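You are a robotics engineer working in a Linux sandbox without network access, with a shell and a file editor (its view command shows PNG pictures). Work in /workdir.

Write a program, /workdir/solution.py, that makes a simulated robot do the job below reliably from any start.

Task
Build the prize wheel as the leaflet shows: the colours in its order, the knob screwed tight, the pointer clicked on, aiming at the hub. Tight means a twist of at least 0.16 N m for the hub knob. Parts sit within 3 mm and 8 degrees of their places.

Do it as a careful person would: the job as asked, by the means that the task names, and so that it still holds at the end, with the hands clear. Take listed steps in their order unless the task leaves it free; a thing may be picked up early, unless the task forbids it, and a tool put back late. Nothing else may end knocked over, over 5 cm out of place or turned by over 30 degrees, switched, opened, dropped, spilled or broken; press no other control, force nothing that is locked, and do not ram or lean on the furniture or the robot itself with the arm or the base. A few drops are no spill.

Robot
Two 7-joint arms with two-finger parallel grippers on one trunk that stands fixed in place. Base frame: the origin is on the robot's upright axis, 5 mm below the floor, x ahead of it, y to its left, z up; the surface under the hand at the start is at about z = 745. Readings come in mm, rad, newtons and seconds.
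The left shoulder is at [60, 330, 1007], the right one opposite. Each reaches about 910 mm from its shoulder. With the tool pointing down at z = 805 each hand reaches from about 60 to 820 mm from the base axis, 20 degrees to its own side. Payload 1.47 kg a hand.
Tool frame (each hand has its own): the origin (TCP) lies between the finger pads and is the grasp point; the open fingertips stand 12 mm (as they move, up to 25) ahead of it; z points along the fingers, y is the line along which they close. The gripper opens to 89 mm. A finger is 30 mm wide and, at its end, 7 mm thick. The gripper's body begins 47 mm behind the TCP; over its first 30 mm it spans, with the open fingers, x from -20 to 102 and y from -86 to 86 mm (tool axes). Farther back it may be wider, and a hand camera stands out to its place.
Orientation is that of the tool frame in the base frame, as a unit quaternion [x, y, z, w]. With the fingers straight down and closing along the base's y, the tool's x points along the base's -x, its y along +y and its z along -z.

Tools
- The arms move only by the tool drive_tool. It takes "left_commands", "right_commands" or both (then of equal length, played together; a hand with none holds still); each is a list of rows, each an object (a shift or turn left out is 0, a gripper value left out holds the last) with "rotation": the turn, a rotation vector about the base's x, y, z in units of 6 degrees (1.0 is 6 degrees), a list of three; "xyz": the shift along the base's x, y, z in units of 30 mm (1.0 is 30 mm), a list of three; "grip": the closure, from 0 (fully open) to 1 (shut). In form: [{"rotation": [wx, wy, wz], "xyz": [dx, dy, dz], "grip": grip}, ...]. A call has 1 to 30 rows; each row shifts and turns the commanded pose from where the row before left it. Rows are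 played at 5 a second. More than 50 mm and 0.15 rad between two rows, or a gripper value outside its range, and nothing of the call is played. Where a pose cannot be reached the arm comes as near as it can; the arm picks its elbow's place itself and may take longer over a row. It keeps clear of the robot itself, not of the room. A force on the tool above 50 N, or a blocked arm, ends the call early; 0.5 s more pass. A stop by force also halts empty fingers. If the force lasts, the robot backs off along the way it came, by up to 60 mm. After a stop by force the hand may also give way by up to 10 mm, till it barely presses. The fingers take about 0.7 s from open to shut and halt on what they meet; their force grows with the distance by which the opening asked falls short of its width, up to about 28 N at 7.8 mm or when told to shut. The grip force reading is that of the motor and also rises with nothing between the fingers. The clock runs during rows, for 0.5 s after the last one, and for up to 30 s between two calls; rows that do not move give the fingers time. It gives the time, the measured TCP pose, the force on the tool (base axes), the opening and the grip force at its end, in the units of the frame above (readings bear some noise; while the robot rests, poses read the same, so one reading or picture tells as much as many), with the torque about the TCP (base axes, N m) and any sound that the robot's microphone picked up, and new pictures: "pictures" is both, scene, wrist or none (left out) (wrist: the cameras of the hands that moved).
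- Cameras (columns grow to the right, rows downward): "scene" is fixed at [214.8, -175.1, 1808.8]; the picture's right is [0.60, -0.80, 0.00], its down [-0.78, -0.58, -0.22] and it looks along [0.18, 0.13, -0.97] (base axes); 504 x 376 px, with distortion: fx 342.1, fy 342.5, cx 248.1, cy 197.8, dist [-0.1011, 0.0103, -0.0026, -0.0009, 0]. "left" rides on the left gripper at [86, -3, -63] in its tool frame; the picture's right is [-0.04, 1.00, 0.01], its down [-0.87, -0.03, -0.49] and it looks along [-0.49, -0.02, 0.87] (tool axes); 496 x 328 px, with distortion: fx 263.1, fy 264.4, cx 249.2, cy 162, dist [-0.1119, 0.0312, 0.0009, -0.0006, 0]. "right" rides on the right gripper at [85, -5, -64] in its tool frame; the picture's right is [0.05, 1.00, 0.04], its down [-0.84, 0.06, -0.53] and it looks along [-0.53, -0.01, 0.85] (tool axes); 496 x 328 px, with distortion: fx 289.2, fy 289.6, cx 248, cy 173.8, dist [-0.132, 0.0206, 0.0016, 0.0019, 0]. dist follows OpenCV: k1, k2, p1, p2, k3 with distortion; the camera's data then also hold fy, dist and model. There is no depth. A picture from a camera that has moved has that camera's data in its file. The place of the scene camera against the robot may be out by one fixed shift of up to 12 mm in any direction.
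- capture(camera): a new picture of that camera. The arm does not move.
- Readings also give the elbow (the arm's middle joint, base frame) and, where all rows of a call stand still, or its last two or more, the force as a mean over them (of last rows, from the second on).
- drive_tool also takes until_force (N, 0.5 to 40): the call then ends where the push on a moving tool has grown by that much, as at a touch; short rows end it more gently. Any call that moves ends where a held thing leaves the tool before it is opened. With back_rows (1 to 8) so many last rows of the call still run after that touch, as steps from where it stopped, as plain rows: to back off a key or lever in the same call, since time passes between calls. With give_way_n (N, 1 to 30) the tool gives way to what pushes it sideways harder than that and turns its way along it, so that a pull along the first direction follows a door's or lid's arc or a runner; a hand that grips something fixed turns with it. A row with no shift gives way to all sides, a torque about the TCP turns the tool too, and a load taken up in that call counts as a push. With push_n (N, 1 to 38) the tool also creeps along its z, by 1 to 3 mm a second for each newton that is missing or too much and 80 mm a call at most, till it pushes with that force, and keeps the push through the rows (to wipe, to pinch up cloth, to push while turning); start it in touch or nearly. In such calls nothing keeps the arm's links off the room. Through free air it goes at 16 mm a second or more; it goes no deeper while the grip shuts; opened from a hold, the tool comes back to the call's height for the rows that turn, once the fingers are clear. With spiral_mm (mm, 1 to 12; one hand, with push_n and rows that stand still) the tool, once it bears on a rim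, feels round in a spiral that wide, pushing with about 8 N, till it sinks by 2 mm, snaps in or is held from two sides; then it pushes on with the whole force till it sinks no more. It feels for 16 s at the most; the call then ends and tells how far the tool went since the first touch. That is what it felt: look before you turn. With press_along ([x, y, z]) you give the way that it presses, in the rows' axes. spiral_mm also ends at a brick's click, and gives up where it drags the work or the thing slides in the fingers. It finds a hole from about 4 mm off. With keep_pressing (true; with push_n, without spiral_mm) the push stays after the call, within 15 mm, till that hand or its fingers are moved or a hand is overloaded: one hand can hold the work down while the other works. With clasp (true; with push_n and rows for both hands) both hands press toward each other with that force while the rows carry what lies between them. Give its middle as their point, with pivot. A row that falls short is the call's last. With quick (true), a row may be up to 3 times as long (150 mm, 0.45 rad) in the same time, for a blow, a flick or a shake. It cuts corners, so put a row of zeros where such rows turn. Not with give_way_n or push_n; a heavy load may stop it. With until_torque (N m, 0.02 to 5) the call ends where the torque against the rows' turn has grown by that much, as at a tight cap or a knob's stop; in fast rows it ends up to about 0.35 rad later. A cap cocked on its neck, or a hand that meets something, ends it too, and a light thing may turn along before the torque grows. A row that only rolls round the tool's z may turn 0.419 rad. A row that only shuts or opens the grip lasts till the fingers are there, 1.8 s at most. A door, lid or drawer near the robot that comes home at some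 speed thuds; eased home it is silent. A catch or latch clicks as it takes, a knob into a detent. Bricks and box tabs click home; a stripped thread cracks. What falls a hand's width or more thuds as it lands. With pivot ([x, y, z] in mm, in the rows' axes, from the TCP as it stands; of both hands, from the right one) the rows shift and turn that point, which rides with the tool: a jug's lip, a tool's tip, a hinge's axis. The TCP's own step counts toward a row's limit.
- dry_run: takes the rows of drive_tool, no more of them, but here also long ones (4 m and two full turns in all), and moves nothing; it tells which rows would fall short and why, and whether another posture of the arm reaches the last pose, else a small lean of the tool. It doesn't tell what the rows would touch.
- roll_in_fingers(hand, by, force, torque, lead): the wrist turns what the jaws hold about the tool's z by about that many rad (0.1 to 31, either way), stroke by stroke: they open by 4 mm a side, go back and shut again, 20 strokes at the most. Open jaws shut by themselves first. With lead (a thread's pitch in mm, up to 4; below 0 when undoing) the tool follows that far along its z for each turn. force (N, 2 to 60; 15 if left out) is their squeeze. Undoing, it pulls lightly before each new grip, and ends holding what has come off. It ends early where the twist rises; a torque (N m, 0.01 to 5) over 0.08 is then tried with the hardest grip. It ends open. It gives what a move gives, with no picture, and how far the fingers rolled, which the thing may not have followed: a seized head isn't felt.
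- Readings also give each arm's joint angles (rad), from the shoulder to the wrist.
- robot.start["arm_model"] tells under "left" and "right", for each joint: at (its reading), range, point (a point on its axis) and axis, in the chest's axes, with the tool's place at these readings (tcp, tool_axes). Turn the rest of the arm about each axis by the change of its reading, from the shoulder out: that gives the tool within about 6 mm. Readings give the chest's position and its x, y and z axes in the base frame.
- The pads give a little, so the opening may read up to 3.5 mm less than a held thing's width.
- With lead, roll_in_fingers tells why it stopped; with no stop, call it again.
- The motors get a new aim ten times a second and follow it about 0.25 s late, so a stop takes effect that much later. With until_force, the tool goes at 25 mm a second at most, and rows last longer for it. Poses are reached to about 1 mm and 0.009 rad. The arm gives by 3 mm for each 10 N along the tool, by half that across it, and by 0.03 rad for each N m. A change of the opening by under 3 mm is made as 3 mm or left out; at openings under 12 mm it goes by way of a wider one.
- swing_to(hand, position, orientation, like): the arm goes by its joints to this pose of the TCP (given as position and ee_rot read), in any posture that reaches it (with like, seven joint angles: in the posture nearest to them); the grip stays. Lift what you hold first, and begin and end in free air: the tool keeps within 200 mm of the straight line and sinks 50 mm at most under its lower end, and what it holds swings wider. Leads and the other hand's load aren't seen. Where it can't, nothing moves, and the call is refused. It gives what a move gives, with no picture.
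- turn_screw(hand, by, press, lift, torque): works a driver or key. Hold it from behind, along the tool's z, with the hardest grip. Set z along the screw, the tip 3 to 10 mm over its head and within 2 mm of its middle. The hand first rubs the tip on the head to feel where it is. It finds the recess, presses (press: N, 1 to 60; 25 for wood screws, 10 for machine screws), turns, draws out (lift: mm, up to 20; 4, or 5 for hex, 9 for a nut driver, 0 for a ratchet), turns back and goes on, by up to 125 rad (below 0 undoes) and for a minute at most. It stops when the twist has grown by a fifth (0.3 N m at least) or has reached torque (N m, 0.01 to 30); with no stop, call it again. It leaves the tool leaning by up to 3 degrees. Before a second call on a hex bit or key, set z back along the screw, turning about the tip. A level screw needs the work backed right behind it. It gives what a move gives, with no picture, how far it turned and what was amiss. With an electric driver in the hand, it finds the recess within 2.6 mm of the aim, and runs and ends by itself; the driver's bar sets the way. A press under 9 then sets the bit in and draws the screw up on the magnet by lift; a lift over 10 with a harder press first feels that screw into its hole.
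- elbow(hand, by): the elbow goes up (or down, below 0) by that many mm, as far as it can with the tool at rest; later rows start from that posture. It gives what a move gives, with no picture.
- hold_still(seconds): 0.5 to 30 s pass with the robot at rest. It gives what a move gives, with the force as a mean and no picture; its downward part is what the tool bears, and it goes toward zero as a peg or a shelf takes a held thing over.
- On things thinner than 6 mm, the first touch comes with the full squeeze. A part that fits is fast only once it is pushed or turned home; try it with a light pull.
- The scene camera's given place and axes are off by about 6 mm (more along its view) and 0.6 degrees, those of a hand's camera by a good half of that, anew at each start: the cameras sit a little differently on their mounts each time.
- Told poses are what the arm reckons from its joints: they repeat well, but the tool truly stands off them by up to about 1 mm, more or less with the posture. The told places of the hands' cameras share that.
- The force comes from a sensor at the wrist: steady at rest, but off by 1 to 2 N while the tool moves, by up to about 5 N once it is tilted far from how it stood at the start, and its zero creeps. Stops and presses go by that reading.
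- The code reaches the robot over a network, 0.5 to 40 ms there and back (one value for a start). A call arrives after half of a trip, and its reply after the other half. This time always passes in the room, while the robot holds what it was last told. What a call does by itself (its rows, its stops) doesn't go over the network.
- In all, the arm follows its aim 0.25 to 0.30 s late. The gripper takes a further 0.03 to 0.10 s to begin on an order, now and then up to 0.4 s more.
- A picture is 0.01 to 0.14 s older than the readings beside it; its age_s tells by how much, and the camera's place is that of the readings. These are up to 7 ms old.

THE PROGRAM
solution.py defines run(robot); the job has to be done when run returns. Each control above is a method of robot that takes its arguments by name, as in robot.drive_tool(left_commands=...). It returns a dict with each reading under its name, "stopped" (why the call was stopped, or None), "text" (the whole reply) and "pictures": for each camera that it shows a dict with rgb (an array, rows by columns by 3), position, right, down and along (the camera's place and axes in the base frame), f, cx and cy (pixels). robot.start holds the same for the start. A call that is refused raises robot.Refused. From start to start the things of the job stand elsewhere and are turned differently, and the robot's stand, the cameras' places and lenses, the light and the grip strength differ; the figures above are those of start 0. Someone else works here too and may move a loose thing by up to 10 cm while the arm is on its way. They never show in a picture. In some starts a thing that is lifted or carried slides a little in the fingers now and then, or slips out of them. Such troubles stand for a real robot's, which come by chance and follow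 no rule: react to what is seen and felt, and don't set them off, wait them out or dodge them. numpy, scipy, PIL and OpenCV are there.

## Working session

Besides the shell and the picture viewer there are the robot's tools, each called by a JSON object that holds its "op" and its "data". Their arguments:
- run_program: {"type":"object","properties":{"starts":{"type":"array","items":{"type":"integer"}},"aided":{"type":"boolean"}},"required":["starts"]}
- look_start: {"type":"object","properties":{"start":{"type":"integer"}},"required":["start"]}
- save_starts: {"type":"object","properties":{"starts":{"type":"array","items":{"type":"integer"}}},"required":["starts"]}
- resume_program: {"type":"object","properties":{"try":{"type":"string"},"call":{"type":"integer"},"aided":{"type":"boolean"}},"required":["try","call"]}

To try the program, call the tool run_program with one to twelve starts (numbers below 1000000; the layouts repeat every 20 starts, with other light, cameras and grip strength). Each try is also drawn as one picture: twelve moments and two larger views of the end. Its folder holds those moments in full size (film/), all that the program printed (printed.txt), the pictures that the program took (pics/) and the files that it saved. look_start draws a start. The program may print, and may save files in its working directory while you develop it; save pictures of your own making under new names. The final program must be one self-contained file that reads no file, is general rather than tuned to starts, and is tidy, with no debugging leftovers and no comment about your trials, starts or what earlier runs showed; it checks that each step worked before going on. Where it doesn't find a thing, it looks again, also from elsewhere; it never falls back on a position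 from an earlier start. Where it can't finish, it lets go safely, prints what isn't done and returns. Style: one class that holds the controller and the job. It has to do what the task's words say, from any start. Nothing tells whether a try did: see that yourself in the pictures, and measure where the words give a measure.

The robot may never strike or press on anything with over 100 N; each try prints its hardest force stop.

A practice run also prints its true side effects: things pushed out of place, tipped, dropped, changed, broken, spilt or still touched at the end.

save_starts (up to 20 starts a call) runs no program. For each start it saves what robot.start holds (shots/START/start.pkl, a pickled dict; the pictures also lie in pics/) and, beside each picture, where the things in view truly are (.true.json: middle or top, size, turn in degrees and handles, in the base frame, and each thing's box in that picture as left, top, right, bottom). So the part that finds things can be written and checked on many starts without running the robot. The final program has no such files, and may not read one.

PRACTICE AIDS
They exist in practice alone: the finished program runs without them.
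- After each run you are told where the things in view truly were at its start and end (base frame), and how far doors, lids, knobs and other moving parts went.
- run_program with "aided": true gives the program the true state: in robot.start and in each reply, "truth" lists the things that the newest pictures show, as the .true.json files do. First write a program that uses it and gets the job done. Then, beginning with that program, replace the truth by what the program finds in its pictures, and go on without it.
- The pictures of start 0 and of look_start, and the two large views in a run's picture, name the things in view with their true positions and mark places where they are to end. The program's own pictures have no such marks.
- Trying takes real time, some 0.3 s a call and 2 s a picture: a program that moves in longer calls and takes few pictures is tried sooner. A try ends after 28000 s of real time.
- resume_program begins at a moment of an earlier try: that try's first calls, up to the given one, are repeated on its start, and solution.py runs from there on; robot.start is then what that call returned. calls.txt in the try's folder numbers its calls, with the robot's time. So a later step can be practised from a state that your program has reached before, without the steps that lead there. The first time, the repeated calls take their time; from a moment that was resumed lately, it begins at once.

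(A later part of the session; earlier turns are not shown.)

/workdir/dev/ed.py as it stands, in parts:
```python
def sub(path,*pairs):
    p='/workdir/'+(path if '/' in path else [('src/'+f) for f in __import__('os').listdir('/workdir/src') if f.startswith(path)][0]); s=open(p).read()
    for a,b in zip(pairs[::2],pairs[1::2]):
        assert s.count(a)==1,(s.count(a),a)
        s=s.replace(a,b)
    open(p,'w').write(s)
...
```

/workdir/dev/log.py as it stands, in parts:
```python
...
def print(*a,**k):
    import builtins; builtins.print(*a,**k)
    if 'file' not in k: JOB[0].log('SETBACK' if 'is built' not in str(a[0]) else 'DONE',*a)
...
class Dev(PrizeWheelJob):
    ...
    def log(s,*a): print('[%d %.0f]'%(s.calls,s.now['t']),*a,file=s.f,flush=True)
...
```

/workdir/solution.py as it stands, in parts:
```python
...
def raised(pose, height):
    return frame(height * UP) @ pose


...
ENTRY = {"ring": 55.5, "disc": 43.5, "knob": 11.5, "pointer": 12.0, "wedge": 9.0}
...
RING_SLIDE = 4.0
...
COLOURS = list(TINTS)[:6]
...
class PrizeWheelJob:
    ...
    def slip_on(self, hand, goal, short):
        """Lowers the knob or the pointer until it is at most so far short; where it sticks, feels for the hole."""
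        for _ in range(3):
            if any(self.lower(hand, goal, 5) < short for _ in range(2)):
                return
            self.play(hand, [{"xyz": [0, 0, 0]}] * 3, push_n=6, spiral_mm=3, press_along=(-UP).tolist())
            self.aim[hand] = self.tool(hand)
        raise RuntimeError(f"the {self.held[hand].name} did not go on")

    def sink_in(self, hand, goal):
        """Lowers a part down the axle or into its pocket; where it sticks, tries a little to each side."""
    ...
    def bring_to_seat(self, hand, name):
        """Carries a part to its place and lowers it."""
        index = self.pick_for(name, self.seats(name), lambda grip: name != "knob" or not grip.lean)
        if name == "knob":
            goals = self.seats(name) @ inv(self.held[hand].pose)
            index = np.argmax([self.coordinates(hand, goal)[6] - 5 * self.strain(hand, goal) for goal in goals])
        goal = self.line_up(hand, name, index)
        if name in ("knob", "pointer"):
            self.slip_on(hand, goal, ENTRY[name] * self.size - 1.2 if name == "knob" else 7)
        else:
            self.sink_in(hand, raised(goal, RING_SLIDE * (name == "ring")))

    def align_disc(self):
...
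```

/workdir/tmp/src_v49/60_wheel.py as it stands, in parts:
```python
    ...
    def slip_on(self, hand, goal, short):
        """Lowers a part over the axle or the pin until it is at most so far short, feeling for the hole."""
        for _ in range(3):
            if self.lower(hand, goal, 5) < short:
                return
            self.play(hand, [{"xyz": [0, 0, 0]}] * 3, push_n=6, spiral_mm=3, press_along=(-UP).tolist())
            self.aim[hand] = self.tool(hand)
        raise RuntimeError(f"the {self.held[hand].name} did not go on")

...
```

```bash
cd /workdir && cat src/00_head.py src/10_move.py
```

```text
"""Builds the prize wheel in the leaflet's order: ring, disc, knob, six wedges, pointer.

Parts are found in the hand cameras' pictures and located by fitting their edges. Lengths are in
mm, angles in rad, and poses are 4 x 4 matrices in the base frame.
"""
from contextlib import suppress
from itertools import product
from types import SimpleNamespace as Record

import cv2
import numpy as np
from numpy import radians
from numpy.linalg import inv, norm
from scipy.optimize import linear_sum_assignment
from scipy.spatial import ConvexHull
from scipy.spatial.transform import Rotation

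SIDE = {"left": 1, "right": -1}
OTHER = {"left": "right", "right": "left"}
UP = np.array([0.0, 0.0, 1.0])
FULL_OPENING, PLAY, FINGERTIP_EDGE = 89.0, 14.0, 4.0
MAP_PITCH = 1.5
CAMERA_SLACK, ARM_SLACK, EDGE_SLACK = (3.0, 3.0, 5.0, 0.005, 0.005, 0.005), 0.2, 1.0
WRIST_BACK, WRIST_ASIDE, WRIST_REACH, WRIST_TRAVEL = 247.0, 76.0, 648.0, 500.0
PARK_POSTURE, JOINT_END = [0.3, -0.52, -0.5, 2.3, -0.25, 1.31, -1.48], 2.85


def frame(at=(0, 0, 0), turn=(0, 0, 0)):
    pose = np.eye(4)
    pose[:3, :3] = Rotation.from_rotvec(turn).as_matrix()
    pose[:3, 3] = at
    return pose


def spin(angle):
    return frame(turn=(0, 0, angle))


def raised(pose, height):
    return frame(height * UP) @ pose


def carry(pose, points):
    return np.asarray(points) @ pose[:3, :3].T + pose[:3, 3]


def steps_of(pose):
    """The shift and the rotation vector of a pose."""
    return np.r_[pose[:3, 3], Rotation.from_matrix(pose[:3, :3]).as_rotvec()]


def steps_between(pose, other):
    return np.r_[(other - pose)[:3, 3], steps_of(other @ inv(pose))[3:]]


def nudged(pose, shift=(0, 0, 0), turn=(0, 0, 0)):
    """A pose shifted, and turned about its own origin, along the outer axes."""
    return frame(pose[:3, 3] + shift, turn) @ frame(-pose[:3, 3]) @ pose


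def arc(pose, pivot, angle):
    """Poses on the way as a pose turns about the upright axis through another's origin."""
    return [frame(pivot[:3, 3], turn * UP) @ frame(-pivot[:3, 3]) @ pose for turn in np.linspace(0, angle, 7)[1:]]


def wrap(angle, period=2 * np.pi):
    return (angle + period / 2) % period - period / 2


def all_round(count):
    return np.arange(count) * 2 * np.pi / count


def bearing(vector):
    return np.arctan2(vector[1], vector[0])


def unit(vector):
    return vector / max(norm(vector), 1e-9)


def tipping(axis):
    """The shortest rotation vector that takes the vertical to an axis."""
    return unit(np.cross(UP, axis)) * np.arccos(np.clip(axis[2], -1, 1))


def tilt_of(pose):
    return np.arccos(np.clip(pose[2, 2], -1, 1))


def quarter_turns(pose):
    """0 for a part that stands upright, 1 for one on its side, 2 for one on its head."""
    return round(tilt_of(pose) / radians(95))


def nearest_rest(name, pose):
    """The way of lying into which a part settles from a pose."""
    rests = WEDGE_RESTS if name in COLOURS else RESTS.get(name, ROLLS[:1])
    return min(rests, key=lambda rest: tilt_of(rest @ inv(pose)))


def yaw_of(pose):
    return bearing(Rotation.from_rotvec(-tipping(pose[:3, 2])).apply(pose[:3, 0].copy()))


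def lathe(profile, at=(0, 0), sides=32):
    """Corners of a turned solid whose profile is a list of (radius, height)."""
    return np.array([[at[0] + r * np.cos(a), at[1] + r * np.sin(a), z] for r, z in profile for a in all_round(sides)])


def prism(outline, low, high):
    return np.array([[x, y, z] for x, y in outline for z in (low, high)], float)


def block(xs, ys, zs):
    return np.array(list(product(xs, ys, zs)), float)


def lattice(ranges, gap):
    return block(*(np.linspace(low, high, 2 + int((high - low) / gap)) for low, high in ranges))


def fingertip(opening):
    """How far the fingertips stand ahead of the TCP; they swing on a 55 mm link."""
    return np.sqrt(55.0 ** 2 - (opening / 2 - 9.0) ** 2) - 30.0


def sample(image, pixels):
    pixels = pixels.astype(np.float32)
    return cv2.remap(image, pixels[..., 0], pixels[..., 1], cv2.INTER_LINEAR, borderMode=cv2.BORDER_REPLICATE)


def tint_of(rgb, light=1.0):
    level = np.log(np.asarray(rgb, np.float32) + 8)
    red, green, blue = np.moveaxis(level, -1, 0)
    return np.stack([red - green, green - blue, level.max(-1) - np.log(light + 8)], -1)


def kind_of(name):
    return "wedge" if name in COLOURS else name


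def hand_for(name):
    return "right" if name in COLOURS else "left"


def peaks(score, floor, width):
    """Rows and columns of the local maxima above a floor."""
    score = score.astype(np.float32)
    return np.argwhere((score > floor) & (score == cv2.dilate(score, np.ones((width, width), np.uint8))))


def pocket(index, size=1.0):
    """A wedge's pose in the disc's frame; the pockets count clockwise."""
    return spin(-index * np.pi / 3) @ frame(size * np.array([0, PEG_OUT, POCKET_FLOOR]))


def make_grip(hold, depth, width, lean=0.0, spare=3.0):
    """A grip down the z of a frame, with the fingertips some depth past its origin; they may stop short by spare."""
    pose = hold @ FINGERS_DOWN @ frame((depth - fingertip(width)) * UP)
    return Record(pose=pose, middle=hold[:3, 3], width=width, lean=lean, spare=spare)


def make_body(kind, pose, slack, held=False):
    """A part to be fitted; slack is how far it may shift and turn. A held part's pose is in the tool frame."""
    return Record(kind=kind, pose=pose, guess=pose, slack=np.array(slack, float), held=held, score=0.0, seen=0)


def place_of(body, view):
    return view.tool @ body.pose if body.held else body.pose


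FINGERS_DOWN = frame(turn=(0, np.pi, 0))
HAND_BODY = np.concatenate([lattice(ranges, 40) for ranges in (
    ((-22, 22), (-58, 58), (-80, -47)), ((20, 112), (-45, 45), (-125, -47)), ((-50, 50), (-55, 55), (-250, -80)))])

# The kit at its nominal size. Each part's origin is at its foot, on the axis by which it is gripped.
# The stand's post and a wedge's rim lie along +y, the pointer's tip along -y.
BASE_TOP, RING_HEIGHT, KNOB_SEAT = 17.2, 11.9, 61.0
POCKET_FLOOR, PEG_OUT, POST_OUT, POINTER_SEAT = 4.5, 72.0, 109.6, 44.6
THREAD_PITCH, KNOB_TORQUE, CLICK_FORCE, PRESS_LIMIT = 1.25, 0.21, 35.0, 42.0
SEAT_TOLERANCE, CORNER_TOLERANCE, TURN_TOLERANCE, ATTEMPTS = 3.0, 4.0, radians(6), 6
WEDGE_OUTLINE = ([(82.6 * np.sin(a), 82.6 * np.cos(a) - 70.9) for a in np.linspace(-0.501, 0.501, 13)]
                 + [(7.9, -53.5), (-7.9, -53.5)])
WEDGE_FACE = lattice(((-12, 12), (-40, -8), (9, 9)), 4)
KIT = {
    "stand": dict(
        solids=[lathe([(70.0, 0.7), (70.3, 11.3), (64.5, 17.4)], sides=96),
                block((-13.3, 13.3), (60, 122.4), (3.0, 10.0)),
                lathe([(4.8, 17.4), (4.8, 60.4)], sides=16),
                lathe([(3.9, 60.4), (3.9, 71.0), (2.9, 72.6)], sides=16),
                lathe([(7.8, 10.8), (7.8, 43.9)], (0, POST_OUT), 24),
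                lathe([(3.6, 43.9), (3.6, 55.3), (2.7, 56.2)], (0, POST_OUT), 16)], gap=3.0),
    "disc": dict(
        solids=[lathe([(88.8, 1.9), (88.8, 9.8)], sides=96), lathe([(15.7, POCKET_FLOOR), (15.4, 31.0)])]
        + [carry(spin(k * np.pi / 3), block((15, 84.5), (-1.4, 1.4), (POCKET_FLOOR, 10.6))) for k in range(6)],
        rims=[lathe([(5.2, 31.0)], sides=16), lathe([(84.8, 9.8)], sides=96)], gap=4.0),
    "ring": dict(solids=[lathe([(16.2, -0.5), (16.0, 11.0)])], rims=[lathe([(5.8, 11.0)], sides=16)]),
    "knob": dict(solids=[lathe([(14.6, 0.2), (14.6, 13.6), (13.9, 15.6), (12.1, 17.8), (8.0, 20.5), (3.0, 21.9)])],
                 rims=[lathe([(4.3, -0.1)], sides=16)]),
    "pointer": dict(solids=[lathe([(8.6, -0.2), (8.6, 16.8)]), prism([(-6.5, -6), (6.5, -6), (0, -29.0)], 5.7, 13.2)],
                    rims=[lathe([(3.9, -0.2)], sides=16)]),
    "wedge": dict(solids=[prism(WEDGE_OUTLINE, 0.5, 9.1), lathe([(5.7, 9.1), (5.7, 25.9), (4.8, 26.9)], sides=16)]),
}
PERIOD = {"disc": np.pi / 3, "ring": 1e-6, "knob": 1e-6}
# The middle of a part's plain face as its place along y and its radius, and the height of that middle.
CORE_HEIGHT = 8.5
CORE = {"stand": (0, 45), "disc": (0, 65), "ring": (0, 13), "knob": (0, 8), "pointer": (-2, 4), "wedge": (-17, 20)}

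# A part's width where it is gripped, the lowest that the fingertips may come, and the top of that hold.
HOLD = {"ring": (32.7, 1.8, 11.0), "disc": (31.0, 13.5, 30.0), "knob": (29.0, 4.5, 14.5),
        "pointer": (17.3, 3.0, 16.8), "wedge": (11.7, 11.3, 25.9)}
# The cost above which a grip serves only to fetch a part to a better place.
CRAMPED = 30.0
# How far above its place a part first meets the wheel.
ENTRY = {"ring": 55.5, "disc": 43.5, "knob": 11.5, "pointer": 12.0, "wedge": 9.0}
# The ring is let go just over the stand's base, and slides down the rest.
RING_SLIDE = 4.0
POINTER_LENGTH, POINTER_MIDDLE = 37.6, (0, -10.2, 9.0)
# The width, middle and depth of the grip by which a part is turned over, and the angle of that turn.
TURN_OVER = {"ring": (32.7, (0, 0, 6.4), 3.0, radians(72)), "knob": (29.0, (0, 0, 9.5), 3.0, radians(72)),
             "pointer": (POINTER_LENGTH, POINTER_MIDDLE, 3.0, radians(72)),
             "wedge": (65.0, (0, -20.9, 4.8), 11.0, radians(93))}
# The ways in which the small parts can lie: upright, on their side, or on their head.
ROLLS = [frame(turn=(0, turn, 0)) for turn in all_round(4)]
RESTS = {"ring": ROLLS[:2], "knob": ROLLS[:3],
         "pointer": [frame(turn=(0.307 * abs(roll[0, 2]), 0, 0)) @ roll for roll in ROLLS]}
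# A wedge lies upright, or is propped on its peg and one of its three edges.
WEDGE_RESTS = [frame(turn=radians(turn)) for turn in ((0, 0, 0), (-110, 0, 0), (74.8, 129.6, 0), (74.8, -129.6, 0))]
# A wedge's plate is nearly a regular triangle, which covers the same place in six ways.
PLATE_MIDDLE = frame((0, -17.5, 4.8))
PLATE_TWINS = [spin(turn) @ roll @ inv(PLATE_MIDDLE) for turn in all_round(3) for roll in ROLLS[::2]]
FLIP = raised(ROLLS[2], 2 * CORE_HEIGHT)
LOOKS_ALIKE = {"knob": [FLIP], "pointer": [FLIP], "disc": [spin(radians(20)), spin(radians(40))],
               "wedge": PLATE_MIDDLE @ PLATE_TWINS[2::2]}

# The logarithms of red over green, green over blue and brightness over the picture's, with their spreads.
TINTS = {
    "red": ((1.0, 0.35, 0.1), (0.10, 0.20, 0.18)), "orange": ((0.67, 0.85, 0.2), (0.09, 0.28, 0.18)),
    "yellow": ((0.36, 1.25, 0.15), (0.08, 0.30, 0.18)), "green": ((-0.38, 0.68, -0.3), (0.11, 0.12, 0.18)),
    "blue": ((-0.18, -0.26, -0.35), (0.12, 0.12, 0.18)), "purple": ((0.52, -0.31, -0.25), (0.10, 0.12, 0.18)),
    "stand": ((-0.34, 0.28, -0.6), (0.12, 0.12, 0.2)), "disc": ((0.18, 0.2, 0.12), (0.08, 0.09, 0.18)),
    "ring": ((0.28, 0.75, 0.1), (0.13, 0.22, 0.4)), "knob": ((0.2, 0.19, -1.05), (0.10, 0.12, 0.22)),
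    "pointer": ((0.95, -0.17, 0.15), (0.15, 0.12, 0.25)),
}
COLOURS = list(TINTS)[:6]

# The leaflet leans back on an easel, whose origin is at the middle of its front foot.
EASEL = [(x, y, z) for y in (-212, 212) for x, z in ((0, 0), (153, 265), (195, 0))]
LEAFLET_GAP = 12.0
SHEET = frame(turn=(0, radians(-60), 0)) @ spin(-np.pi / 2)


class PrizeWheelJob:
    """The robot's controller, its sight and the job."""

    def __init__(self, robot):
        self.robot = robot
        self.now = robot.start
        self.shoulder = {hand: np.add(self.now["chest position"], (60, 330 * side, 0)) for hand, side in SIDE.items()}
        self.aim = {hand: self.tool(hand) for hand in SIDE}
        self.shapes = {kind: self.make_shape(**build) for kind, build in KIT.items()}
        self.camera_error = {hand: np.eye(4) for hand in SIDE}
        self.mounts = {hand: [] for hand in SIDE}
        self.size, self.size_slack = 1.04, 0.05
        self.board = 752.0
        self.leaflet = None
        self.order = []
        self.tints = {name: np.array(middle) for name, (middle, _) in TINTS.items()}
        self.leads = {name: [] for name in TINTS}
        self.poses = {}
        self.held = {}
        self.vacated = {kind: [] for kind in KIT}
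        self.ledge = np.zeros(3)
        self.blocked = []
        self.unloaded = np.zeros(3)
        self.clicked = False
        self.built = ["stand"]

    # ------------------------------------------------------------------ moving

    def tool(self, hand):
        return frame(self.now[hand + "_position"], Rotation.from_quat(self.now[hand + "_ee_rot"]).as_rotvec())

    def opening(self, hand):
        return self.now[hand + "_grip_width"]

    def wrist_room(self, hand, pose):
        """The reach that is left at a tool pose, and how far the last joint then is from its ends."""
        out = pose[:3, 3] - WRIST_BACK * pose[:3, 2] - self.shoulder[hand]
        x, y, along = out @ pose[:3, :3]
        return WRIST_REACH - np.hypot(np.hypot(x, y) - WRIST_ASIDE, along), abs(np.arctan2(y, -x))

    def in_reach(self, hand, pose):
        reach, turn = self.wrist_room(hand, pose)
        return 6 < reach < WRIST_TRAVEL and turn > radians(18) and tilt_of(pose @ FINGERS_DOWN) < radians(58)

    def strain(self, hand, pose):
        """How awkward a tool pose is for the arm."""
        reach, turn = self.wrist_room(hand, pose)
        return (tilt_of(pose @ FINGERS_DOWN) ** 2 + max(0, 0.8 - turn) + max(0, 20 - reach) / 40
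                + max(0, reach + 90 - WRIST_TRAVEL) / 150)

    def coordinates(self, hand, pose=None):
        """Position, lean and yaw of a tool pose or of the present aim, wound the way the last joint allows."""
        pose, last_joint = (self.aim[hand], self.now[hand + "_joint angles"][6]) if pose is None else (pose, 0.0)
        upright = pose @ FINGERS_DOWN
        lean, yaw = tipping(upright[:3, 2]), yaw_of(upright)
        x, y, _ = (pose[:3, 3] - self.shoulder[hand]) @ upright[:3, :3]
        heading = bearing(pose[:3, 3] - self.shoulder[hand])
        middle = heading + wrap(yaw + np.arctan2(y, x) - heading) + SIDE[hand] * (np.pi + last_joint)
        return np.r_[pose[:3, 3], lean, middle + wrap(yaw - middle)]

    def path(self, hand, goals, step):
        """Tool poses in even steps from the present aim through the goals."""
        poses, here = [self.aim[hand]], self.coordinates(hand)
        for goal in goals:
            there = self.coordinates(hand, goal)
            way = there - here
            count = int(max(norm(way[:3]) / step, (norm(way[3:6]) + abs(way[6])) / 0.145) + 0.9999)
            for here in np.linspace(here, there, count + 1)[1:]:
                poses.append(frame(here[:3], here[3:6]) @ spin(here[6]) @ FINGERS_DOWN)
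        return poses

    def play(self, hand, rows, **options):
        """Plays rows on one hand; false where the robot stopped them."""
        for first in range(0, len(rows), 30):
            self.now = self.robot.drive_tool(**{hand + "_commands": rows[first:first + 30]}, **options)
            self.clicked |= "heard: snap" in self.now["text"]
            if self.now["stopped"]:
                return False
        return True

    def move(self, hand, *goals, step=45.0, opening=None, **options):
        """Moves the tool through the goals in straight lines; true where it arrived."""
        poses = self.path(hand, goals, step)
        steps = map(steps_between, poses, poses[1:] + poses[-1:])
        rows = [{"xyz": (step[:3] / 30).tolist(), "rotation": (step[3:] / radians(6)).tolist()} for step in steps]
        if opening is not None:
            rows[0]["grip"] = float(np.clip(1 - opening / FULL_OPENING, 0, 1))
        played = self.play(hand, rows, **options)
        miss = steps_of(inv(goals[-1]) @ self.tool(hand))
        arrived = played and norm(miss[:3]) < 3 and norm(miss[3:]) < radians(1.5)
        self.aim[hand] = goals[-1] @ frame(0.4 * miss[:3], 0.4 * miss[3:]) if arrived else self.tool(hand)
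        return arrived

    def shift(self, hand, step):
        """Shifts the aim, whether or not the tool can follow."""
        played = self.play(hand, [{"xyz": (step / 30).tolist()}])
        self.aim[hand] = frame(step) @ self.aim[hand] if played else self.tool(hand)

    def settle(self, hand, goal, within=0.45):
        """Nudges the tool until its fingertips read to be at a goal in free air, and notes the force there."""
        for _ in range(7):
            miss = inv(goal) @ self.tool(hand)
            aside, turn = norm(carry(miss, (0, 0, 22))[:2]), norm(steps_of(miss)[3:])
            if aside < within and abs(miss[2, 3]) < 1.5 and turn < 0.009:
                break
            self.reach(hand, goal, step=15.0)
        self.unloaded = self.now[hand + "_force"]

    def reach(self, hand, *goals, **options):
        if not self.move(hand, *goals, **options):
            raise RuntimeError(f"the {hand} hand did not arrive ({self.now['stopped'] or 'out of reach'})")

    def set_opening(self, hand, opening):
        self.play(hand, [{"grip": float(np.clip(1 - opening / FULL_OPENING, 0, 1))}])

    def hand_points(self, pose, opening):
        fingers = [lattice(ranges, 14) for ranges in self.finger_blocks(opening, 0)]
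        return carry(pose, np.concatenate(fingers + [HAND_BODY]))

    @staticmethod
    def gap_to(planes, points):
        return min((points @ solid[:, :3].T + solid[:, 3]).max(1).min(initial=99) for solid in planes)

    def clear_of_leaflet(self, points):
        return self.leaflet is None or self.gap_to(self.leaflet.planes, points) > LEAFLET_GAP

    def gap_to_parts(self, points, but=None):
        gaps = [99.0]
        for name, pose in self.poses.items():
            shape, local = self.shapes[kind_of(name)], carry(inv(pose), points) / self.size
            local = local[((local > shape.corners.min(0) - 15) & (local < shape.corners.max(0) + 15)).all(1)]
            if name != but and len(local):
                gaps.append(self.gap_to(shape.planes, local))
        return min(gaps)

    def route(self, hand, goal, hang=30.0):
        """Way points up, over the parts and past the leaflet to above a goal; hang sticks out below the TCP."""
        tops = [self.corners_of(name, pose)[:, 2].max() for name, pose in self.poses.items()]
        here, level = self.aim[hand], max([self.board + 84 * self.size, *tops]) + 12 + hang
        way = steps_between(here, goal)
        if norm(way[:2]) < 25 and norm(way[3:]) < 0.2 and goal[2, 3] < level:
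            return [here]
        start, end = (raised(pose, max(0, level - pose[2, 3])) for pose in (here, goal))
        outline = self.hand_points(np.eye(4), self.opening(hand))
        detours = [[frame((-back, 0, 0)) @ pose for pose in (start, end) if back] for back in (0, 50, 100, 160, 240)]
        detour = min(detours, key=lambda poses: sum(not self.clear_of_leaflet(carry(pose, outline))
                                                    for pose in self.path(hand, [start, *poses, end], 40)))
        return [start, *detour, end]

    def travel(self, hand, goal, hang=30.0, **options):
        """Takes a hand as near to a goal as it gets, feeling its way down, while the other one keeps away."""
        self.park(OTHER[hand])
        arrived = self.move(hand, *self.route(hand, goal, hang), **options)
        wound_up = np.abs(self.now[hand + "_joint angles"][:5:2]).max() > JOINT_END
        if not self.now["stopped"] and (wound_up or not arrived):
            self.unwind(hand)
            self.move(hand, *self.route(hand, goal, hang))
        if not self.now["stopped"] and norm((goal - self.aim[hand])[:3, 3]) > 3:
            self.move(hand, goal, step=15, until_force=8)
        if self.now["stopped"]:
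            raise RuntimeError(f"the {hand} hand was held up ({self.now['stopped']})")

    def park(self, hand):
        side = SIDE[hand]
        home = frame((390, 440 * side, self.board + 270)) @ spin(side * radians(100)) @ FINGERS_DOWN
        if norm((home - self.tool(hand))[:3, 3]) > 20:
            self.move(hand, *self.route(hand, home))

    def unwind(self, hand):
        """Parks an arm with its elbow up, from where its joints have most room."""
        self.park(hand)
        self.now = self.robot.elbow(hand=hand, by=200)
        if np.abs(np.subtract(self.now[hand + "_joint angles"], PARK_POSTURE)).max() > 1.5:
            with suppress(self.robot.Refused):
                self.now = self.robot.swing_to(hand=hand, position=self.now[hand + "_position"],
                                               orientation=self.now[hand + "_ee_rot"], like=PARK_POSTURE)
        self.aim[hand] = self.tool(hand)
```

```bash
cd /workdir && ./py - <<'EOF'
import glob,re,collections
cnt=collections.Counter(); tot=collections.Counter(); bad=[]
for f in sorted(glob.glob('runs/0[2-4]*/log.txt')):
    n=int(f[5:8])
    if n<22: continue
    cur=None; seen=set()
    L=open(f).read().split('\n')
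    for i,l in enumerate(L):
        m=re.search(r'== install (\w+)',l)
        if m: cur=m.group(1); tot[cur]+=1
        if 'spiral_mm' in l:
            if cur not in seen: cnt[cur]+=1; seen.add(cur)
            if cur in('ring','disc'): print(f[5:-8],cur,l[l.index('}')+1:][:260])
print(cnt,tot)
EOF
```

```text
022_start15 disc  [450.4, 156.9, 818.5] F [2.2, -0.4, -2.4] M 0.0 w 30.4 ['the left tool went since the first touch: [-0.8, 0.7, -31.4]', 'stopped in row 3 (left hand): it sank and bears again, or is held from two sides; the commanded pose is now the measured one']
022_start17 ring  [377.7, -3.1, 791.6] F [-2.8, 1.6, 10.2] M 0.01 w 30.7 ['the left tool went since the first touch: [-2.5, 1.4, -0.7]']
022_start17 disc  [375.8, -1.5, 814.3] F [3.8, -6.9, 4.4] M 0.0 w 29.1 ['the left tool went since the first touch: [-2.4, 1.1, -0.1]']
022_start19 disc  [559.5, 41.9, 811.0] F [0.1, 0.1, -1.9] M -0.01 w 33.3 ['the left tool went since the first touch: [-0.1, 1.0, -32.3]', 'stopped in row 3 (left hand): it sank and bears again, or is held from two sides; the commanded pose is now the measured one']
022_start2 disc  [495.9, -8.2, 826.6] F [0.1, 0.1, -2.0] M 0.0 w 33.2 ['the left tool went since the first touch: [-0.3, 1.4, -34.1]', 'stopped in row 3 (left hand): it sank and bears again, or is held from two sides; the commanded pose is now the measured one']
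022_start4 disc  [525.3, 136.2, 836.0] F [1.5, -0.6, -1.7] M 0.0 w 29.9 ['the left tool went since the first touch: [-0.5, 0.6, -5.9]', 'stopped in row 3 (left hand): it sank and bears again, or is held from two sides; the commanded pose is now the measured one']
022_start4 disc  [523.1, 138.3, 820.4] F [0.6, -0.2, 0.5] M -0.01 w 29.9 ['the left tool went since the first touch: [-2.2, 1.6, -0.4]', 'stopped in row 3 (left hand): it sank and bears again, or is held from two sides; the commanded pose is now the measured one']
023_start60 ring  [528.2, -75.4, 798.0] F [-3.7, -4.7, 6.5] M 0.03 w 30.7 ['the left tool went since the first touch: [-0.4, 0.6, -0.6]']
023_start70 ring  [426.8, 114.6, 785.5] F [1.1, -0.1, 0.4] M 0.01 w 30.8 ['the left tool went since the first touch: [-1.2, 0.1, -0.3]', 'stopped in row 3 (left hand): it sank and bears again, or is held from two sides; the commanded pose is now the measured one']
024_start61 disc  [498.7, -42.7, 825.7] F [-0.3, 0.2, -1.8] M 0.0 w 31.5 ['the left tool went since the first touch: [1.2, -1.2, -44.3]', 'stopped in row 3 (left hand): it sank and bears again, or is held from two sides; the commanded pose is now the measured one']
024_start66 ring  [550.1, -52.3, 801.7] F [0.8, -0.4, 0.7] M 0.0 w 32.0 ['the left tool went since the first touch: [-0.1, 0.7, -42.3]', 'stopped in row 3 (left hand): it sank and bears again, or is held from two sides; the commanded pose is now the measured one']
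024_start67 disc  [579.8, 30.4, 825.2] F [1.3, -0.9, 2.7] M -0.01 w 28.8 ['the left tool went since the first touch: [-1.7, 0.9, -0.1]']
025_start61 disc  [496.1, -38.6, 820.6] F [-0.2, 0.0, -1.5] M 0.01 w 31.5 ['the left tool went since the first touch: [-0.8, 0.1, -32.3]', 'stopped in row 3 (left hand): it sank and bears again, or is held from two sides; the commanded pose is now the measured one']
025_start67 disc  [580.3, 29.4, 825.7] F [-0.4, 0.0, 0.9] M -0.01 w 30.0 ['the left tool went since the first touch: [-0.7, -0.2, -29.4]', 'stopped in row 3 (left hand): it sank and bears again, or is held from two sides; the commanded pose is now the measured one']
025_start69 disc  [529.7, 70.4, 817.8] F [0.0, -0.1, -1.7] M -0.02 w 32.8 ['the left tool went since the first touch: [-0.5, 0.9, -33.1]', 'stopped in row 3 (left hand): it sank and bears again, or is held from two sides; the commanded pose is now the measured one']
026_start73 ring  [498.9, 16.2, 792.3] F [-0.4, -0.3, 0.1] M 0.01 w 34.8 ['the left tool went since the first touch: [-0.4, -0.3, -44.9]', 'stopped in row 3 (left hand): it sank and bears again, or is held from two sides; the commanded pose is now the measured one']
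026_start77 disc  [379.8, -3.8, 813.0] F [-0.4, 0.6, 0.8] M 0.01 w 29.2 ['the left tool went since the first touch: [-0.5, 0.4, -29.9]', 'stopped in row 3 (left hand): it sank and bears again, or is held from two sides; the commanded pose is now the measured one']
027_start80 disc  [528.8, -76.9, 821.7] F [0.1, 0.0, 0.0] M 0.0 w 29.6 ['the left tool went since the first touch: [0.4, 1.1, -29.9]', 'stopped in row 3 (left hand): it sank and bears again, or is held from two sides; the commanded pose is now the measured one']
027_start86 ring  [546.6, -50.5, 799.7] F [1.5, -3.0, 6.8] M 0.03 w 33.5 ['the left tool went since the first touch: [-3.2, 1.5, -1.2]']
027_start86 disc  [547.3, -50.1, 824.5] F [0.3, 1.5, 7.1] M -0.01 w 30.4 ['the left tool went since the first touch: [-0.6, 0.1, -0.2]']
036_start85 disc  [436.4, 52.1, 821.6] F [-0.2, 0.3, -1.7] M -0.01 w 30.4 ['the left tool went since the first touch: [-0.2, 1.5, -31.5]', 'stopped in row 3 (left hand): it sank and bears again, or is held from two sides; the commanded pose is now the measured one']
036_start89 disc  [530.8, 70.9, 817.8] F [0.8, -0.8, 2.9] M -0.03 w 32.4 ['the left tool went since the first touch: [-0.7, 0.2, -0.2]']
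036_start91 disc  [559.6, 67.2, 821.9] F [0.0, -0.2, 0.4] M 0.01 w 30.3 ['the left tool went since the first touch: [-0.4, 0.1, -30.9]', 'stopped in row 3 (left hand): it sank and bears again, or is held from two sides; the commanded pose is now the measured one']
036_start93 ring  [498.8, 16.4, 792.1] F [0.5, -0.4, 1.4] M -0.03 w 34.4 ['the left tool went since the first touch: [-1.1, 0.0, -0.6]', 'stopped in row 3 (left hand): it sank and bears again, or is held from two sides; the commanded pose is now the measured one']
036_start93 disc  [498.7, 18.0, 816.3] F [-5.7, 1.1, 11.1] M -0.05 w 32.0 ['the left tool went since the first touch: [-1.0, 0.8, -0.5]']
048_start93 disc  [500.0, 17.4, 817.5] F [1.6, -1.4, -2.5] M 0.01 w 32.0 ['the left tool went since the first touch: [-0.1, -0.1, -0.2]', 'stopped in row 3 (left hand): it sank and bears again, or is held from two sides; the commanded pose is now the measured one']
048_start94 disc  [461.1, -30.8, 816.6] F [-0.5, 0.1, -1.7] M 0.02 w 30.9 ['the left tool went since the first touch: [-0.4, 0.5, -31.5]', 'stopped in row 3 (left hand): it sank and bears again, or is held from two sides; the commanded pose is now the measured one']
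048_start98 disc  [475.5, 96.4, 817.0] F [-0.5, 0.6, 0.3] M 0.0 w 31.2 ['the left tool went since the first touch: [-1.1, 0.3, -31.0]', 'stopped in row 3 (left hand): it sank and bears again, or is held from two sides; the commanded pose is now the measured one']
048_start99 disc  [558.8, 43.3, 814.1] F [-0.7, 0.0, 7.2] M -0.01 w 32.9 ['the left tool went since the first touch: [-1.5, 0.5, -0.4]']
048_start99 disc  [558.4, 42.6, 813.7] F [6.1, 2.5, 2.0] M -0.01 w 32.9 ['the left tool went since the first touch: [-0.3, -0.6, -0.4]']
048_start99 disc  [558.9, 43.1, 813.4] F [-2.9, 1.2, 6.1] M 0.0 w 32.9 ['the left tool went since the first touch: [0.0, 0.8, -0.3]']
Counter({'pointer': 31, 'disc': 21, 'knob': 13, 'ring': 7}) Counter({'ring': 57, 'disc': 55, 'knob': 50, 'blue': 46, 'pointer': 43, 'red': 39, 'purple': 37, 'yellow': 36, 'orange': 35, 'green': 35})
```

```bash
cd /workdir && for r in 048_start99 036_start93 036_start89 027_start86 024_start67 022_start17; do echo == $r; grep -E "lowered (disc|ring)|SETBACK" runs/$r/log.txt | cut -c1-120 | head -8; done; for s in 107 17 89 93 99; do echo "== 054 $s"; grep -E "lowered|did not" runs/054_start$s/log.txt | cut -c1-60 | tr '\n' ';'; echo; done
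```

```text
== 048_start99
[84 154] lowered ring -0.6
[116 199] lowered disc 5.3
[118 218] lowered disc 4.9
[120 236] lowered disc 4.5
[121 253] SETBACK the disc did not go on
[161 324] lowered disc -0.1
== 036_start93
[78 142] lowered ring 40.2
[80 156] lowered ring -1.9
[104 191] lowered disc 19.3
[106 213] lowered disc 0.2
[222 518] SETBACK the right hand was held up (stopped in row 6 (right hand): the held thing left the tool; the commanded
[263 590] SETBACK the fingers shut to 0.0 mm, which is not the blue
[284 634] SETBACK the fingers shut to 0.0 mm, which is not the blue
[310 682] SETBACK the fingers shut to 0.0 mm, which is not the blue
== 036_start89
[83 154] lowered ring -2.2
[113 197] lowered disc 33.3
[115 218] lowered disc 0.1
== 027_start86
[80 133] lowered ring 43.0
[82 154] lowered ring -0.2
[124 209] lowered disc 29.8
[126 230] lowered disc 0.3
[178 432] SETBACK dropped
[271 584] SETBACK the blue was not found
[303 632] SETBACK the fingers shut to 0.0 mm, which is not the blue
[394 782] SETBACK the fingers shut to 0.0 mm, which is not the blue
== 024_start67
[72 130] SETBACK dropped ring
[96 171] lowered ring 1.4
[116 199] SETBACK dropped disc
[144 248] lowered disc 28.5
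[146 268] lowered disc -0.1
[167 298] SETBACK dropped knob
[205 379] SETBACK the knob did not go on
[241 481] SETBACK the knob did not go on
== 022_start17
[76 133] lowered ring 41.6
[78 154] lowered ring -0.1
[109 193] lowered disc 29.1
[111 214] lowered disc -0.0
== 054 107
[81 141] lowered ring 0.5;[119 189] lowered disc 12.1;[120 191] lowered disc 2.7;[121 192] lowered disc 2.2;
== 054 17
[79 138] lowered ring 38.5;[80 139] lowered ring 38.0;[81 143] lowered ring 0.1;[104 180] lowered disc 4.9;[105 181] lowered disc 2.6;[106 182] lowered disc 1.1;
== 054 89
[85 155] lowered ring -0.7;[121 205] lowered disc 0.5;
== 054 93
[86 152] lowered ring 1.2;[114 191] lowered disc 32.8;[115 195] lowered disc 0.3;
== 054 99
[84 152] lowered ring 42.9;[85 153] lowered ring 42.9;[86 154] lowered ring 42.7;[89 161] lowered ring -0.1;[123 206] lowered disc 33.1;[124 207] lowered disc 33.5;[125 208] lowered disc 33.5;[134 217] lowered disc 40.1;[135 218] lowered disc 40.0;[136 219] lowered disc 40.0;[141 228] lowered disc -0.0;
```

```bash
cd /workdir && ./py - <<'EOF'
from ed import *
sub('60','''        if name in ("knob", "pointer"):
            self.slip_on(hand, goal, ENTRY[name] * self.size - 1.2 if name == "knob" else 7)
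        else:
            self.sink_in(hand, raised(goal, RING_SLIDE * (name == "ring")))
''','''        if name == "ring" or name in COLOURS:
            self.sink_in(hand, raised(goal, RING_SLIDE * (name == "ring")))
        else:
            self.slip_on(hand, goal, {"disc": 4, "knob": ENTRY["knob"] * self.size - 1.2, "pointer": 7}[name])
''','"""Lowers the knob or the pointer until it is at most so far short; where it sticks, feels for the hole."""','"""Lowers a part over the axle or the pin until it is at most so far short, feeling for the hole."""')
EOF
./build.sh; awk 'length>120' solution.py | wc -l; wc -l solution.py; python3 -m pyflakes solution.py 2>&1 | head; grep -n -i -E "truth|open\(|pickle|debug|trial" solution.py; cp -r src tmp/src_v55; cat src/99_run.py
```

```text
0
1544 solution.py
python3.13: No module named pyflakes


def run(robot):
    PrizeWheelJob(robot).run()
```

```bash
cd /workdir && cat src/20_sight.py src/30_fit.py src/40_spot.py
```

```text
    # ------------------------------------------------------------------ cameras

    def capture(self, hand):
        return self.make_view(hand, self.robot.capture(camera=hand)["pictures"][hand])

    def make_view(self, hand, picture):
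        axes = Rotation.from_matrix(np.array([picture["right"], picture["down"], picture["along"]]).T)
        told = frame(picture["position"], axes.as_rotvec())
        self.mounts[hand].append(steps_of(inv(self.tool(hand)) @ told))
        view = Record(hand=hand, told=told, tool=self.tool(hand), opening=self.opening(hand),
                      focal=np.array([picture["f"], picture.get("fy", picture["f"])]),
                      centre=np.array([picture["cx"], picture["cy"]]),
                      distortion=np.array(picture.get("dist", np.zeros(5)), float), rgb=picture["rgb"],
                      smooth=cv2.GaussianBlur(picture["rgb"].astype(np.float32), (0, 0), 0.6))
        view.free, view.light = self.open_sight(view), np.percentile(view.rgb.max(2), 70)
        view.detail = norm(np.log((view.smooth + 8) / (cv2.GaussianBlur(view.smooth, (0, 0), 3) + 8)), axis=2)
        return view

    def mount(self, hand):
        """The hand camera's pose in the tool frame."""
        mean = np.mean(self.mounts[hand], axis=0)
        return frame(mean[:3], mean[3:]) @ self.camera_error[hand]

    def eye(self, view):
        return view.told @ self.camera_error[view.hand]

    @staticmethod
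    def lens(view, points):
        """Pixels of points that are given in the camera's frame."""
        depth = np.maximum(points[..., 2], 1.0)
        x, y = points[..., 0] / depth, points[..., 1] / depth
        k1, k2, p1, p2, k3 = view.distortion
        r = x * x + y * y
        gain = 1 + r * (k1 + r * (k2 + r * k3))
        bent = np.stack([x * gain + 2 * p1 * x * y + p2 * (r + 2 * x * x),
                         y * gain + p1 * (r + 2 * y * y) + 2 * p2 * x * y], -1)
        return np.where((r < 2.4)[..., None], bent * view.focal + view.centre, -99.0)

    def project(self, view, points):
        return self.lens(view, carry(inv(self.eye(view)), points))

    @staticmethod
    def in_frame(view, pixels, border=3):
        return ((pixels > border) & (pixels < np.array(view.rgb.shape[1::-1]) - 1 - border)).all(-1)

    @staticmethod
    def finger_blocks(opening, margin):
        """Each finger's thin end, its thicker root and its links as ranges of the tool's x, y and z."""
        tip, inner = fingertip(opening), opening / 2
        parts = [(9.0, 7.0, tip - 8, tip), (15.0, 7.0, tip - 22, tip - 6), (15.0, 15.0, tip - 48, tip - 20),
                 (17.0, 41.0, tip - 80, tip - 46)]
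        return [((-wide - margin, wide + margin), sorted((side * (inner - margin), side * (inner + thick + margin))),
                 (back - margin, front + margin)) for side in (1, -1) for wide, thick, back, front in parts]

    def open_sight(self, view, margin=2.0):
        """A mask of the pixels that the hand's own fingers leave free."""
        mask = np.ones(view.rgb.shape[:2], np.uint8)
        for ranges in self.finger_blocks(view.opening, margin):
            pixels = self.project(view, carry(view.tool, block(*ranges)))
            pixels = pixels[(pixels != -99).all(1)]
            if len(pixels) > 2:
                cv2.fillConvexPoly(mask, cv2.convexHull(np.round(pixels).astype(np.int32)), 0)
        return mask

    def flatten(self, view, plane, xs, ys):
        """The picture as it falls on a grid in a plane's x and y, and where it is valid."""
        pixels = self.project(view, carry(plane, np.stack([*np.meshgrid(xs, ys), np.zeros((len(ys), len(xs)))], -1)))
        valid = self.in_frame(view, pixels, 1) & (sample(self.open_sight(view, 5.0), pixels) > 0)
        return sample(view.rgb.astype(np.float32), pixels), valid

    # ------------------------------------------------------------------ fitting edges

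    @staticmethod
    def make_shape(solids, rims=(), gap=2.0):
        """Points along a part's edges with the faces that meet there, and its solids' planes."""
        rows, planes = [], []

        def add_edge(start, end, face, other_face, sharp):
            count = max(1, round(norm(end - start) / gap))
            for share in (np.arange(count) + 0.5) / count:
                rows.append(np.r_[start + share * (end - start), (end - start) / count, face, other_face, sharp])

        for corners in solids:
            hull = ConvexHull(corners)
            planes.append(np.unique(hull.equations.round(6), axis=0))
            for facet, neighbours in enumerate(hull.neighbors):
                for corner, neighbour in enumerate(neighbours):
                    face, other_face = hull.equations[[facet, neighbour], :3]
                    if neighbour > facet and face @ other_face < 1 - 1e-6:
                        ends = corners[np.delete(hull.simplices[facet], corner)]
                        add_edge(*ends, face, other_face, face @ other_face < 0.85)
        for rim in rims:
            for start, end in zip(rim, np.roll(rim, -1, 0)):
                add_edge(start, end, *[np.sign(start[2]) * UP] * 2, True)
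        rows, corners = np.array(rows), np.concatenate(solids)
        return Record(at=rows[:, :3], along=rows[:, 3:6], face=rows[:, 6:9], other_face=rows[:, 9:12],
                      sharp=rows[:, 12] > 0, planes=planes, corners=corners, radius=norm(corners[:, :2], axis=1).max())

    @staticmethod
    def hidden(planes, points, eye, grow=-0.15):
        """Which points are hidden from the eye by convex solids."""
        covered = np.zeros(len(points), bool)
        for solid in planes:
            here = points @ solid[:, :3].T + solid[:, 3] - grow
            change = here - (solid[:, :3] @ eye + solid[:, 3] - grow)
            share = here / np.where(abs(change) < 1e-9, 1e-9, change)
            entry = np.where(change >= 0, share, 0).max(1, initial=0)
            covered |= entry < np.where(change < 0, share, 1).min(1, initial=1)
        return covered

    def visible_edges(self, body, view, others):
        """The indices of a body's edge points that a view shows."""
        shape, pose, eye = self.shapes[body.kind], place_of(body, view), self.eye(view)[:3, 3]
        toward = carry(inv(pose), eye) / self.size - shape.at
        front, other_front = (shape.face * toward).sum(1) > 0, (shape.other_face * toward).sum(1) > 0
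        index = np.flatnonzero((front ^ other_front) | (front & shape.sharp))
        pixels = self.project(view, carry(pose, self.size * shape.at[index]))
        index = index[self.in_frame(view, pixels) & (sample(view.free, pixels[None])[0] > 0)]
        for other in others:
            back = inv(place_of(other, view))
            points = carry(back @ pose, self.size * shape.at[index]) / self.size
            index = index[~self.hidden(self.shapes[other.kind].planes, points, carry(back, eye) / self.size)]
        return index

    def measure_edges(self, body, view, index, reach):
        """Seeks the picture's edge across each edge point, up to reach pixels away.

        For a wedge, edges that border on its own colour go first: the pocket's lie close beside them.
        """
        shape, seen = self.shapes[body.kind], inv(self.eye(view)) @ place_of(body, view)
        points = carry(seen, self.size * shape.at[index])
        pixels = self.lens(view, points)
        slopes = np.stack([(self.lens(view, points + 0.01 * axis) - pixels) / 0.01 for axis in np.eye(3)], -1)
        along = np.einsum("nij,nj->ni", slopes, shape.along[index] @ seen[:3, :3].T)
        length = norm(along, axis=1) + 1e-9
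        along /= length[:, None]
        across = along[:, ::-1] * (1, -1)
        steps = np.arange(-reach - 2, reach + 2.1, 0.5)
        line = pixels[:, None] + steps[:, None] * across[:, None]
        profile = sum(sample(view.smooth, line + shift * along[:, None]) for shift in (-1.5, 0, 1.5)) / 3
        slope = norm(profile[:, 4:-2] - profile[:, 2:-4], axis=2)
        before, middle, after, steps = slope[:, :-2], slope[:, 1:-1], slope[:, 2:], steps[4:-4]
        appeal = ((middle >= before) & (middle > after)) * np.sqrt(middle) * np.exp(-(steps / reach) ** 2)
        if body.kind == "wedge":
            face = sample(view.smooth, self.lens(view, carry(seen, self.size * WEDGE_FACE))[None])[0]
            gap = norm((tint_of(profile) - tint_of(np.median(face, axis=0))) / (0.2, 0.2, 0.4), axis=2)
            appeal *= 0.1 + np.exp(-0.5 * np.minimum(gap[:, :-8], gap[:, 8:]) ** 2)
        best = np.arange(len(index)), appeal.argmax(1)
        before, middle, after = before[best], middle[best], after[best]
        strength = np.clip((middle - 2.5) / 5, 0, 1) * (appeal[best] > 0)
        offset = steps[best[1]] + 0.25 * (before - after) / np.minimum(before - 2 * middle + after, -1e-6)
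        return Record(points=points, pull=np.einsum("ni,nij->nj", across, slopes), strength=strength,
                      offset=np.where(strength > 0, offset, 0), share=np.minimum(length / 3, 1))

    def fit(self, bodies, views, reach=8.0, behind=(), calibrate=False):
        """Moves the bodies until their edges lie on those of the pictures, and rates each from 0 to 1.

        The unknowns are the camera's error, the kit's size, each view's shift and each body's pose.
        """
        hand, size, first = views[0].hand, self.size, 7 + 3 * len(views)
        slack = np.r_[np.r_[CAMERA_SLACK, self.size_slack] * (1 if calibrate else 1e-5),
                      [ARM_SLACK] * 3 * len(views), np.concatenate([body.slack for body in bodies])]
        shown = {}
        for turn, reach in enumerate(np.r_[np.geomspace(reach, 2, 3 + int(4 * np.log2(reach / 2))), 2]):
            off_guess = np.r_[steps_of(self.camera_error[hand]) * calibrate, self.size - size, np.zeros(3 * len(views)),
                              np.concatenate([steps_between(body.guess, body.pose) for body in bodies])]
            normal, pull = np.diag(slack ** -2), -off_guess / slack ** 2
            for b, body in enumerate(bodies):
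                matched = body.seen = 0
                for v, view in enumerate(views):
                    if turn % 3 == 0:
                        shown[b, v] = self.visible_edges(body, view, [*bodies, *behind])
                    if len(shown[b, v]) < 4:
                        continue
                    edges = self.measure_edges(body, view, shown[b, v], reach)
                    axes = (inv(view.tool if body.held else np.eye(4)) @ self.eye(view))[:3, :3]
                    arms = self.shapes[body.kind].at[shown[b, v]] @ body.pose[:3, :3].T
                    push = edges.pull @ axes.T
                    rows = np.zeros((len(arms), len(slack)))
                    rows[:, :7] = np.c_[-edges.pull, np.cross(edges.pull, edges.points), (push * arms).sum(1)]
                    rows[:, 7 + 3 * v:10 + 3 * v] = push * (not body.held)
                    rows[:, first + 6 * b:first + 6 * b + 6] = np.c_[push, self.size * np.cross(arms, push)]
                    weight = edges.share * edges.strength / (1 + (edges.offset / (0.35 * reach)) ** 2)
                    weight *= min(1, 150 / edges.share.sum()) / EDGE_SLACK ** 2
                    normal += rows.T @ (rows * weight[:, None])
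                    pull += rows.T @ (weight * edges.offset)
                    matched += edges.share @ (edges.strength * np.exp(-0.5 * edges.offset ** 2))
                    body.seen += edges.share.sum()
                body.score = matched / (body.seen + 3)
            change = np.linalg.solve(normal, pull)
            if calibrate:
                self.camera_error[hand] = self.camera_error[hand] @ frame(change[:3], change[3:6])
                self.size += change[6]
            for body, step in zip(bodies, change[first:].reshape(-1, 6)):
                body.pose = nudged(body.pose, step[:3], step[3:])
        return bodies[0]

    # ------------------------------------------------------------------ spotting parts

    def ground_map(self, view, height):
        """A view flattened on a level plane, with its edges as complex numbers of doubled direction."""
        eye = self.eye(view)
        middle = eye[:2, 3] + eye[:2, 2] * (height - eye[2, 3]) / eye[2, 2]
        span = np.arange(-1, 1, MAP_PITCH / np.clip(1.1 * (eye[2, 3] - height), 240, 390))
        xs, ys = middle[:, None] + MAP_PITCH * (np.arange(len(span)) - len(span) / 2)
        image, valid = self.flatten(view, frame(height * UP), xs, ys)
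        soft = cv2.GaussianBlur(image, (0, 0), 0.8).astype(np.uint8)
        dx, dy = (cv2.Sobel(soft, cv2.CV_32F, *order) for order in ((1, 0), (0, 1)))
        doubled = ((dx + 1j * dy) ** 2).sum(-1)
        strength = np.clip(np.sqrt(abs(doubled)) / 50, 0, 1) * (cv2.Canny(soft, 14, 22, L2gradient=True) > 0)
        strength *= cv2.erode(valid.astype(np.uint8), np.ones((3, 3), np.uint8))
        at = np.dstack([*np.meshgrid(xs, ys), np.full(valid.shape, height)]).astype(np.float32)
        return Record(at=at, rgb=soft, valid=valid, edges=strength * doubled / (abs(doubled) + 1e-6),
                      eye=eye[:3, 3], light=view.light, matches={})

    def match_outline(self, ground, kind):
        """For each cell, how well the part's outline fits there, at which turn, and the tint of its core."""
        shape, (core_y, core_radius) = self.shapes[kind], CORE[kind]
        low = shape.sharp & (abs(shape.along[:, 2]) < 0.01) & (shape.at[:, 2] < BASE_TOP)
        points = (shape.at[low, :2] @ (1, 1j) - 1j * core_y) * self.size / MAP_PITCH
        normals = shape.along[low, :2] @ (1j, -1)
        blur, half = 1.0 + 0.035 * abs(points).mean(), int(abs(points).max()) + 2
        field = cv2.GaussianBlur(np.dstack([ground.edges.real, ground.edges.imag]).astype(np.float32), (0, 0), blur)
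        field *= 3.2 * blur / np.maximum(1, 3.2 * blur * norm(field, axis=2, keepdims=True))
        field = cv2.copyMakeBorder(field, half, half, half, half, cv2.BORDER_CONSTANT)
        best, best_turn = np.zeros((2, *ground.valid.shape), np.float32)
        for turn in np.arange(0, PERIOD.get(kind, 2 * np.pi), 3 * blur / half):
            cells = points * np.exp(1j * turn) + (half + 0.5) * (1 + 1j)
            stencil = np.zeros((2 * half + 1, 2 * half + 1), np.complex64)
            np.add.at(stencil, (cells.imag.astype(int), cells.real.astype(int)),
                      (normals * np.exp(1j * turn)) ** 2 / abs(normals) / abs(normals).sum())
            score = cv2.matchTemplate(field, np.dstack([stencil.real, stencil.imag]), cv2.TM_CCORR)
            best_turn[score > best] = turn
            best = np.maximum(best, score)
        core = cv2.medianBlur(ground.rgb, 2 * round(core_radius / MAP_PITCH) + 1)
        return best * ground.valid, best_turn, tint_of(core, ground.light)

    def tint_gap(self, tint, name):
        return norm((tint - self.tints[name]) / TINTS[name][1], axis=-1)

    def core_of(self, name, pose):
        return carry(pose, self.size * np.array([0, CORE[kind_of(name)][0], CORE_HEIGHT]))

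    def corners_of(self, name, pose):
        return carry(pose, self.size * self.shapes[kind_of(name)].corners)

    def behind_leaflet(self, points, eye):
        return self.hidden(self.leaflet.planes if self.leaflet else [], points, eye)

    def spot(self, name, grounds):
        """Places where the maps show the part, the likeliest first, but for those of its lookalikes."""
        kind, found = kind_of(name), []
        for ground in grounds:
            if (kind, self.size) not in ground.matches:
                ground.matches = {(kind, self.size): self.match_outline(ground, kind)}
            outline, turns, tints = ground.matches[kind, self.size]
            score = outline - 0.025 * self.tint_gap(tints, name) ** 2
            for cell in map(tuple, peaks(score, 0.25, 21)):
                at, tint = ground.at[cell].astype(float), tints[cell].astype(float)
                if not self.behind_leaflet(at[None], ground.eye).any():
                    pose = frame(at, turns[cell] * UP) @ frame(-self.core_of(name, np.eye(4)))
                    found.append(Record(at=at, pose=pose, score=score[cell], tint=tint, eye=ground.eye))
        for other in {"wedge": COLOURS, "ring": ["disc"]}.get(kind, []):
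            if other != name and other in self.poses:
                found = [seen for seen in found if norm((seen.at - self.core_of(other, self.poses[other]))[:2]) > 32]
        return self.distinct(found)

    def match_colour(self, name, point, views):
        """Poses near a point, in any attitude, in which a wedge's plate covers its colour in all the views."""
        masks, random = [], np.random.default_rng(0)
        for view in views:
            gaps = [self.tint_gap(tint_of(view.smooth, view.light), colour) for colour in (name, *COLOURS)]
            masks.append(np.float32(np.exp(-(gaps[0] / 4) ** 2) * (np.argmin(gaps, axis=0) == 0)))
        outline = self.size * carry(inv(PLATE_MIDDLE), KIT["wedge"]["solids"][0][::3])
        probes = np.concatenate([outline * (scale, scale, 1) for scale in (0.4, 0.85, 1.25)])
        weights = np.repeat((0.5, 0.5, -0.7), len(outline)) / len(outline) / len(views)
        at = point + random.uniform(-1, 1, (30000, 3)) * (130, 130, 45)
        turns = Rotation.from_quat(random.normal(size=(len(at), 4)))
        for spread, kept in ((1, 600), (0.6, 300), (0.3, 200), (0.15, 100), (0, 4)):
            points = at[:, None] + probes @ turns.inv().as_matrix()
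            scores = sum(sample(mask, self.project(view, points)) @ weights for mask, view in zip(masks, views))
            best = np.argsort(-scores)[:kept].repeat(30 if spread else 1)
            at = at[best] + random.normal(0, 8 * spread, (len(best), 3))
            turns = Rotation.from_rotvec(random.normal(0, spread / 2, (len(best), 3))) * turns[best]
        return list(map(frame, at, turns.as_rotvec())) if scores.max() > 0.25 else []

    @staticmethod
    def distinct(sightings):
        kept = []
        for seen in sorted(sightings, key=lambda seen: -seen.score):
            if all(norm((seen.at - other.at)[:2]) > 32 for other in kept):
                kept.append(seen)
        return kept
```

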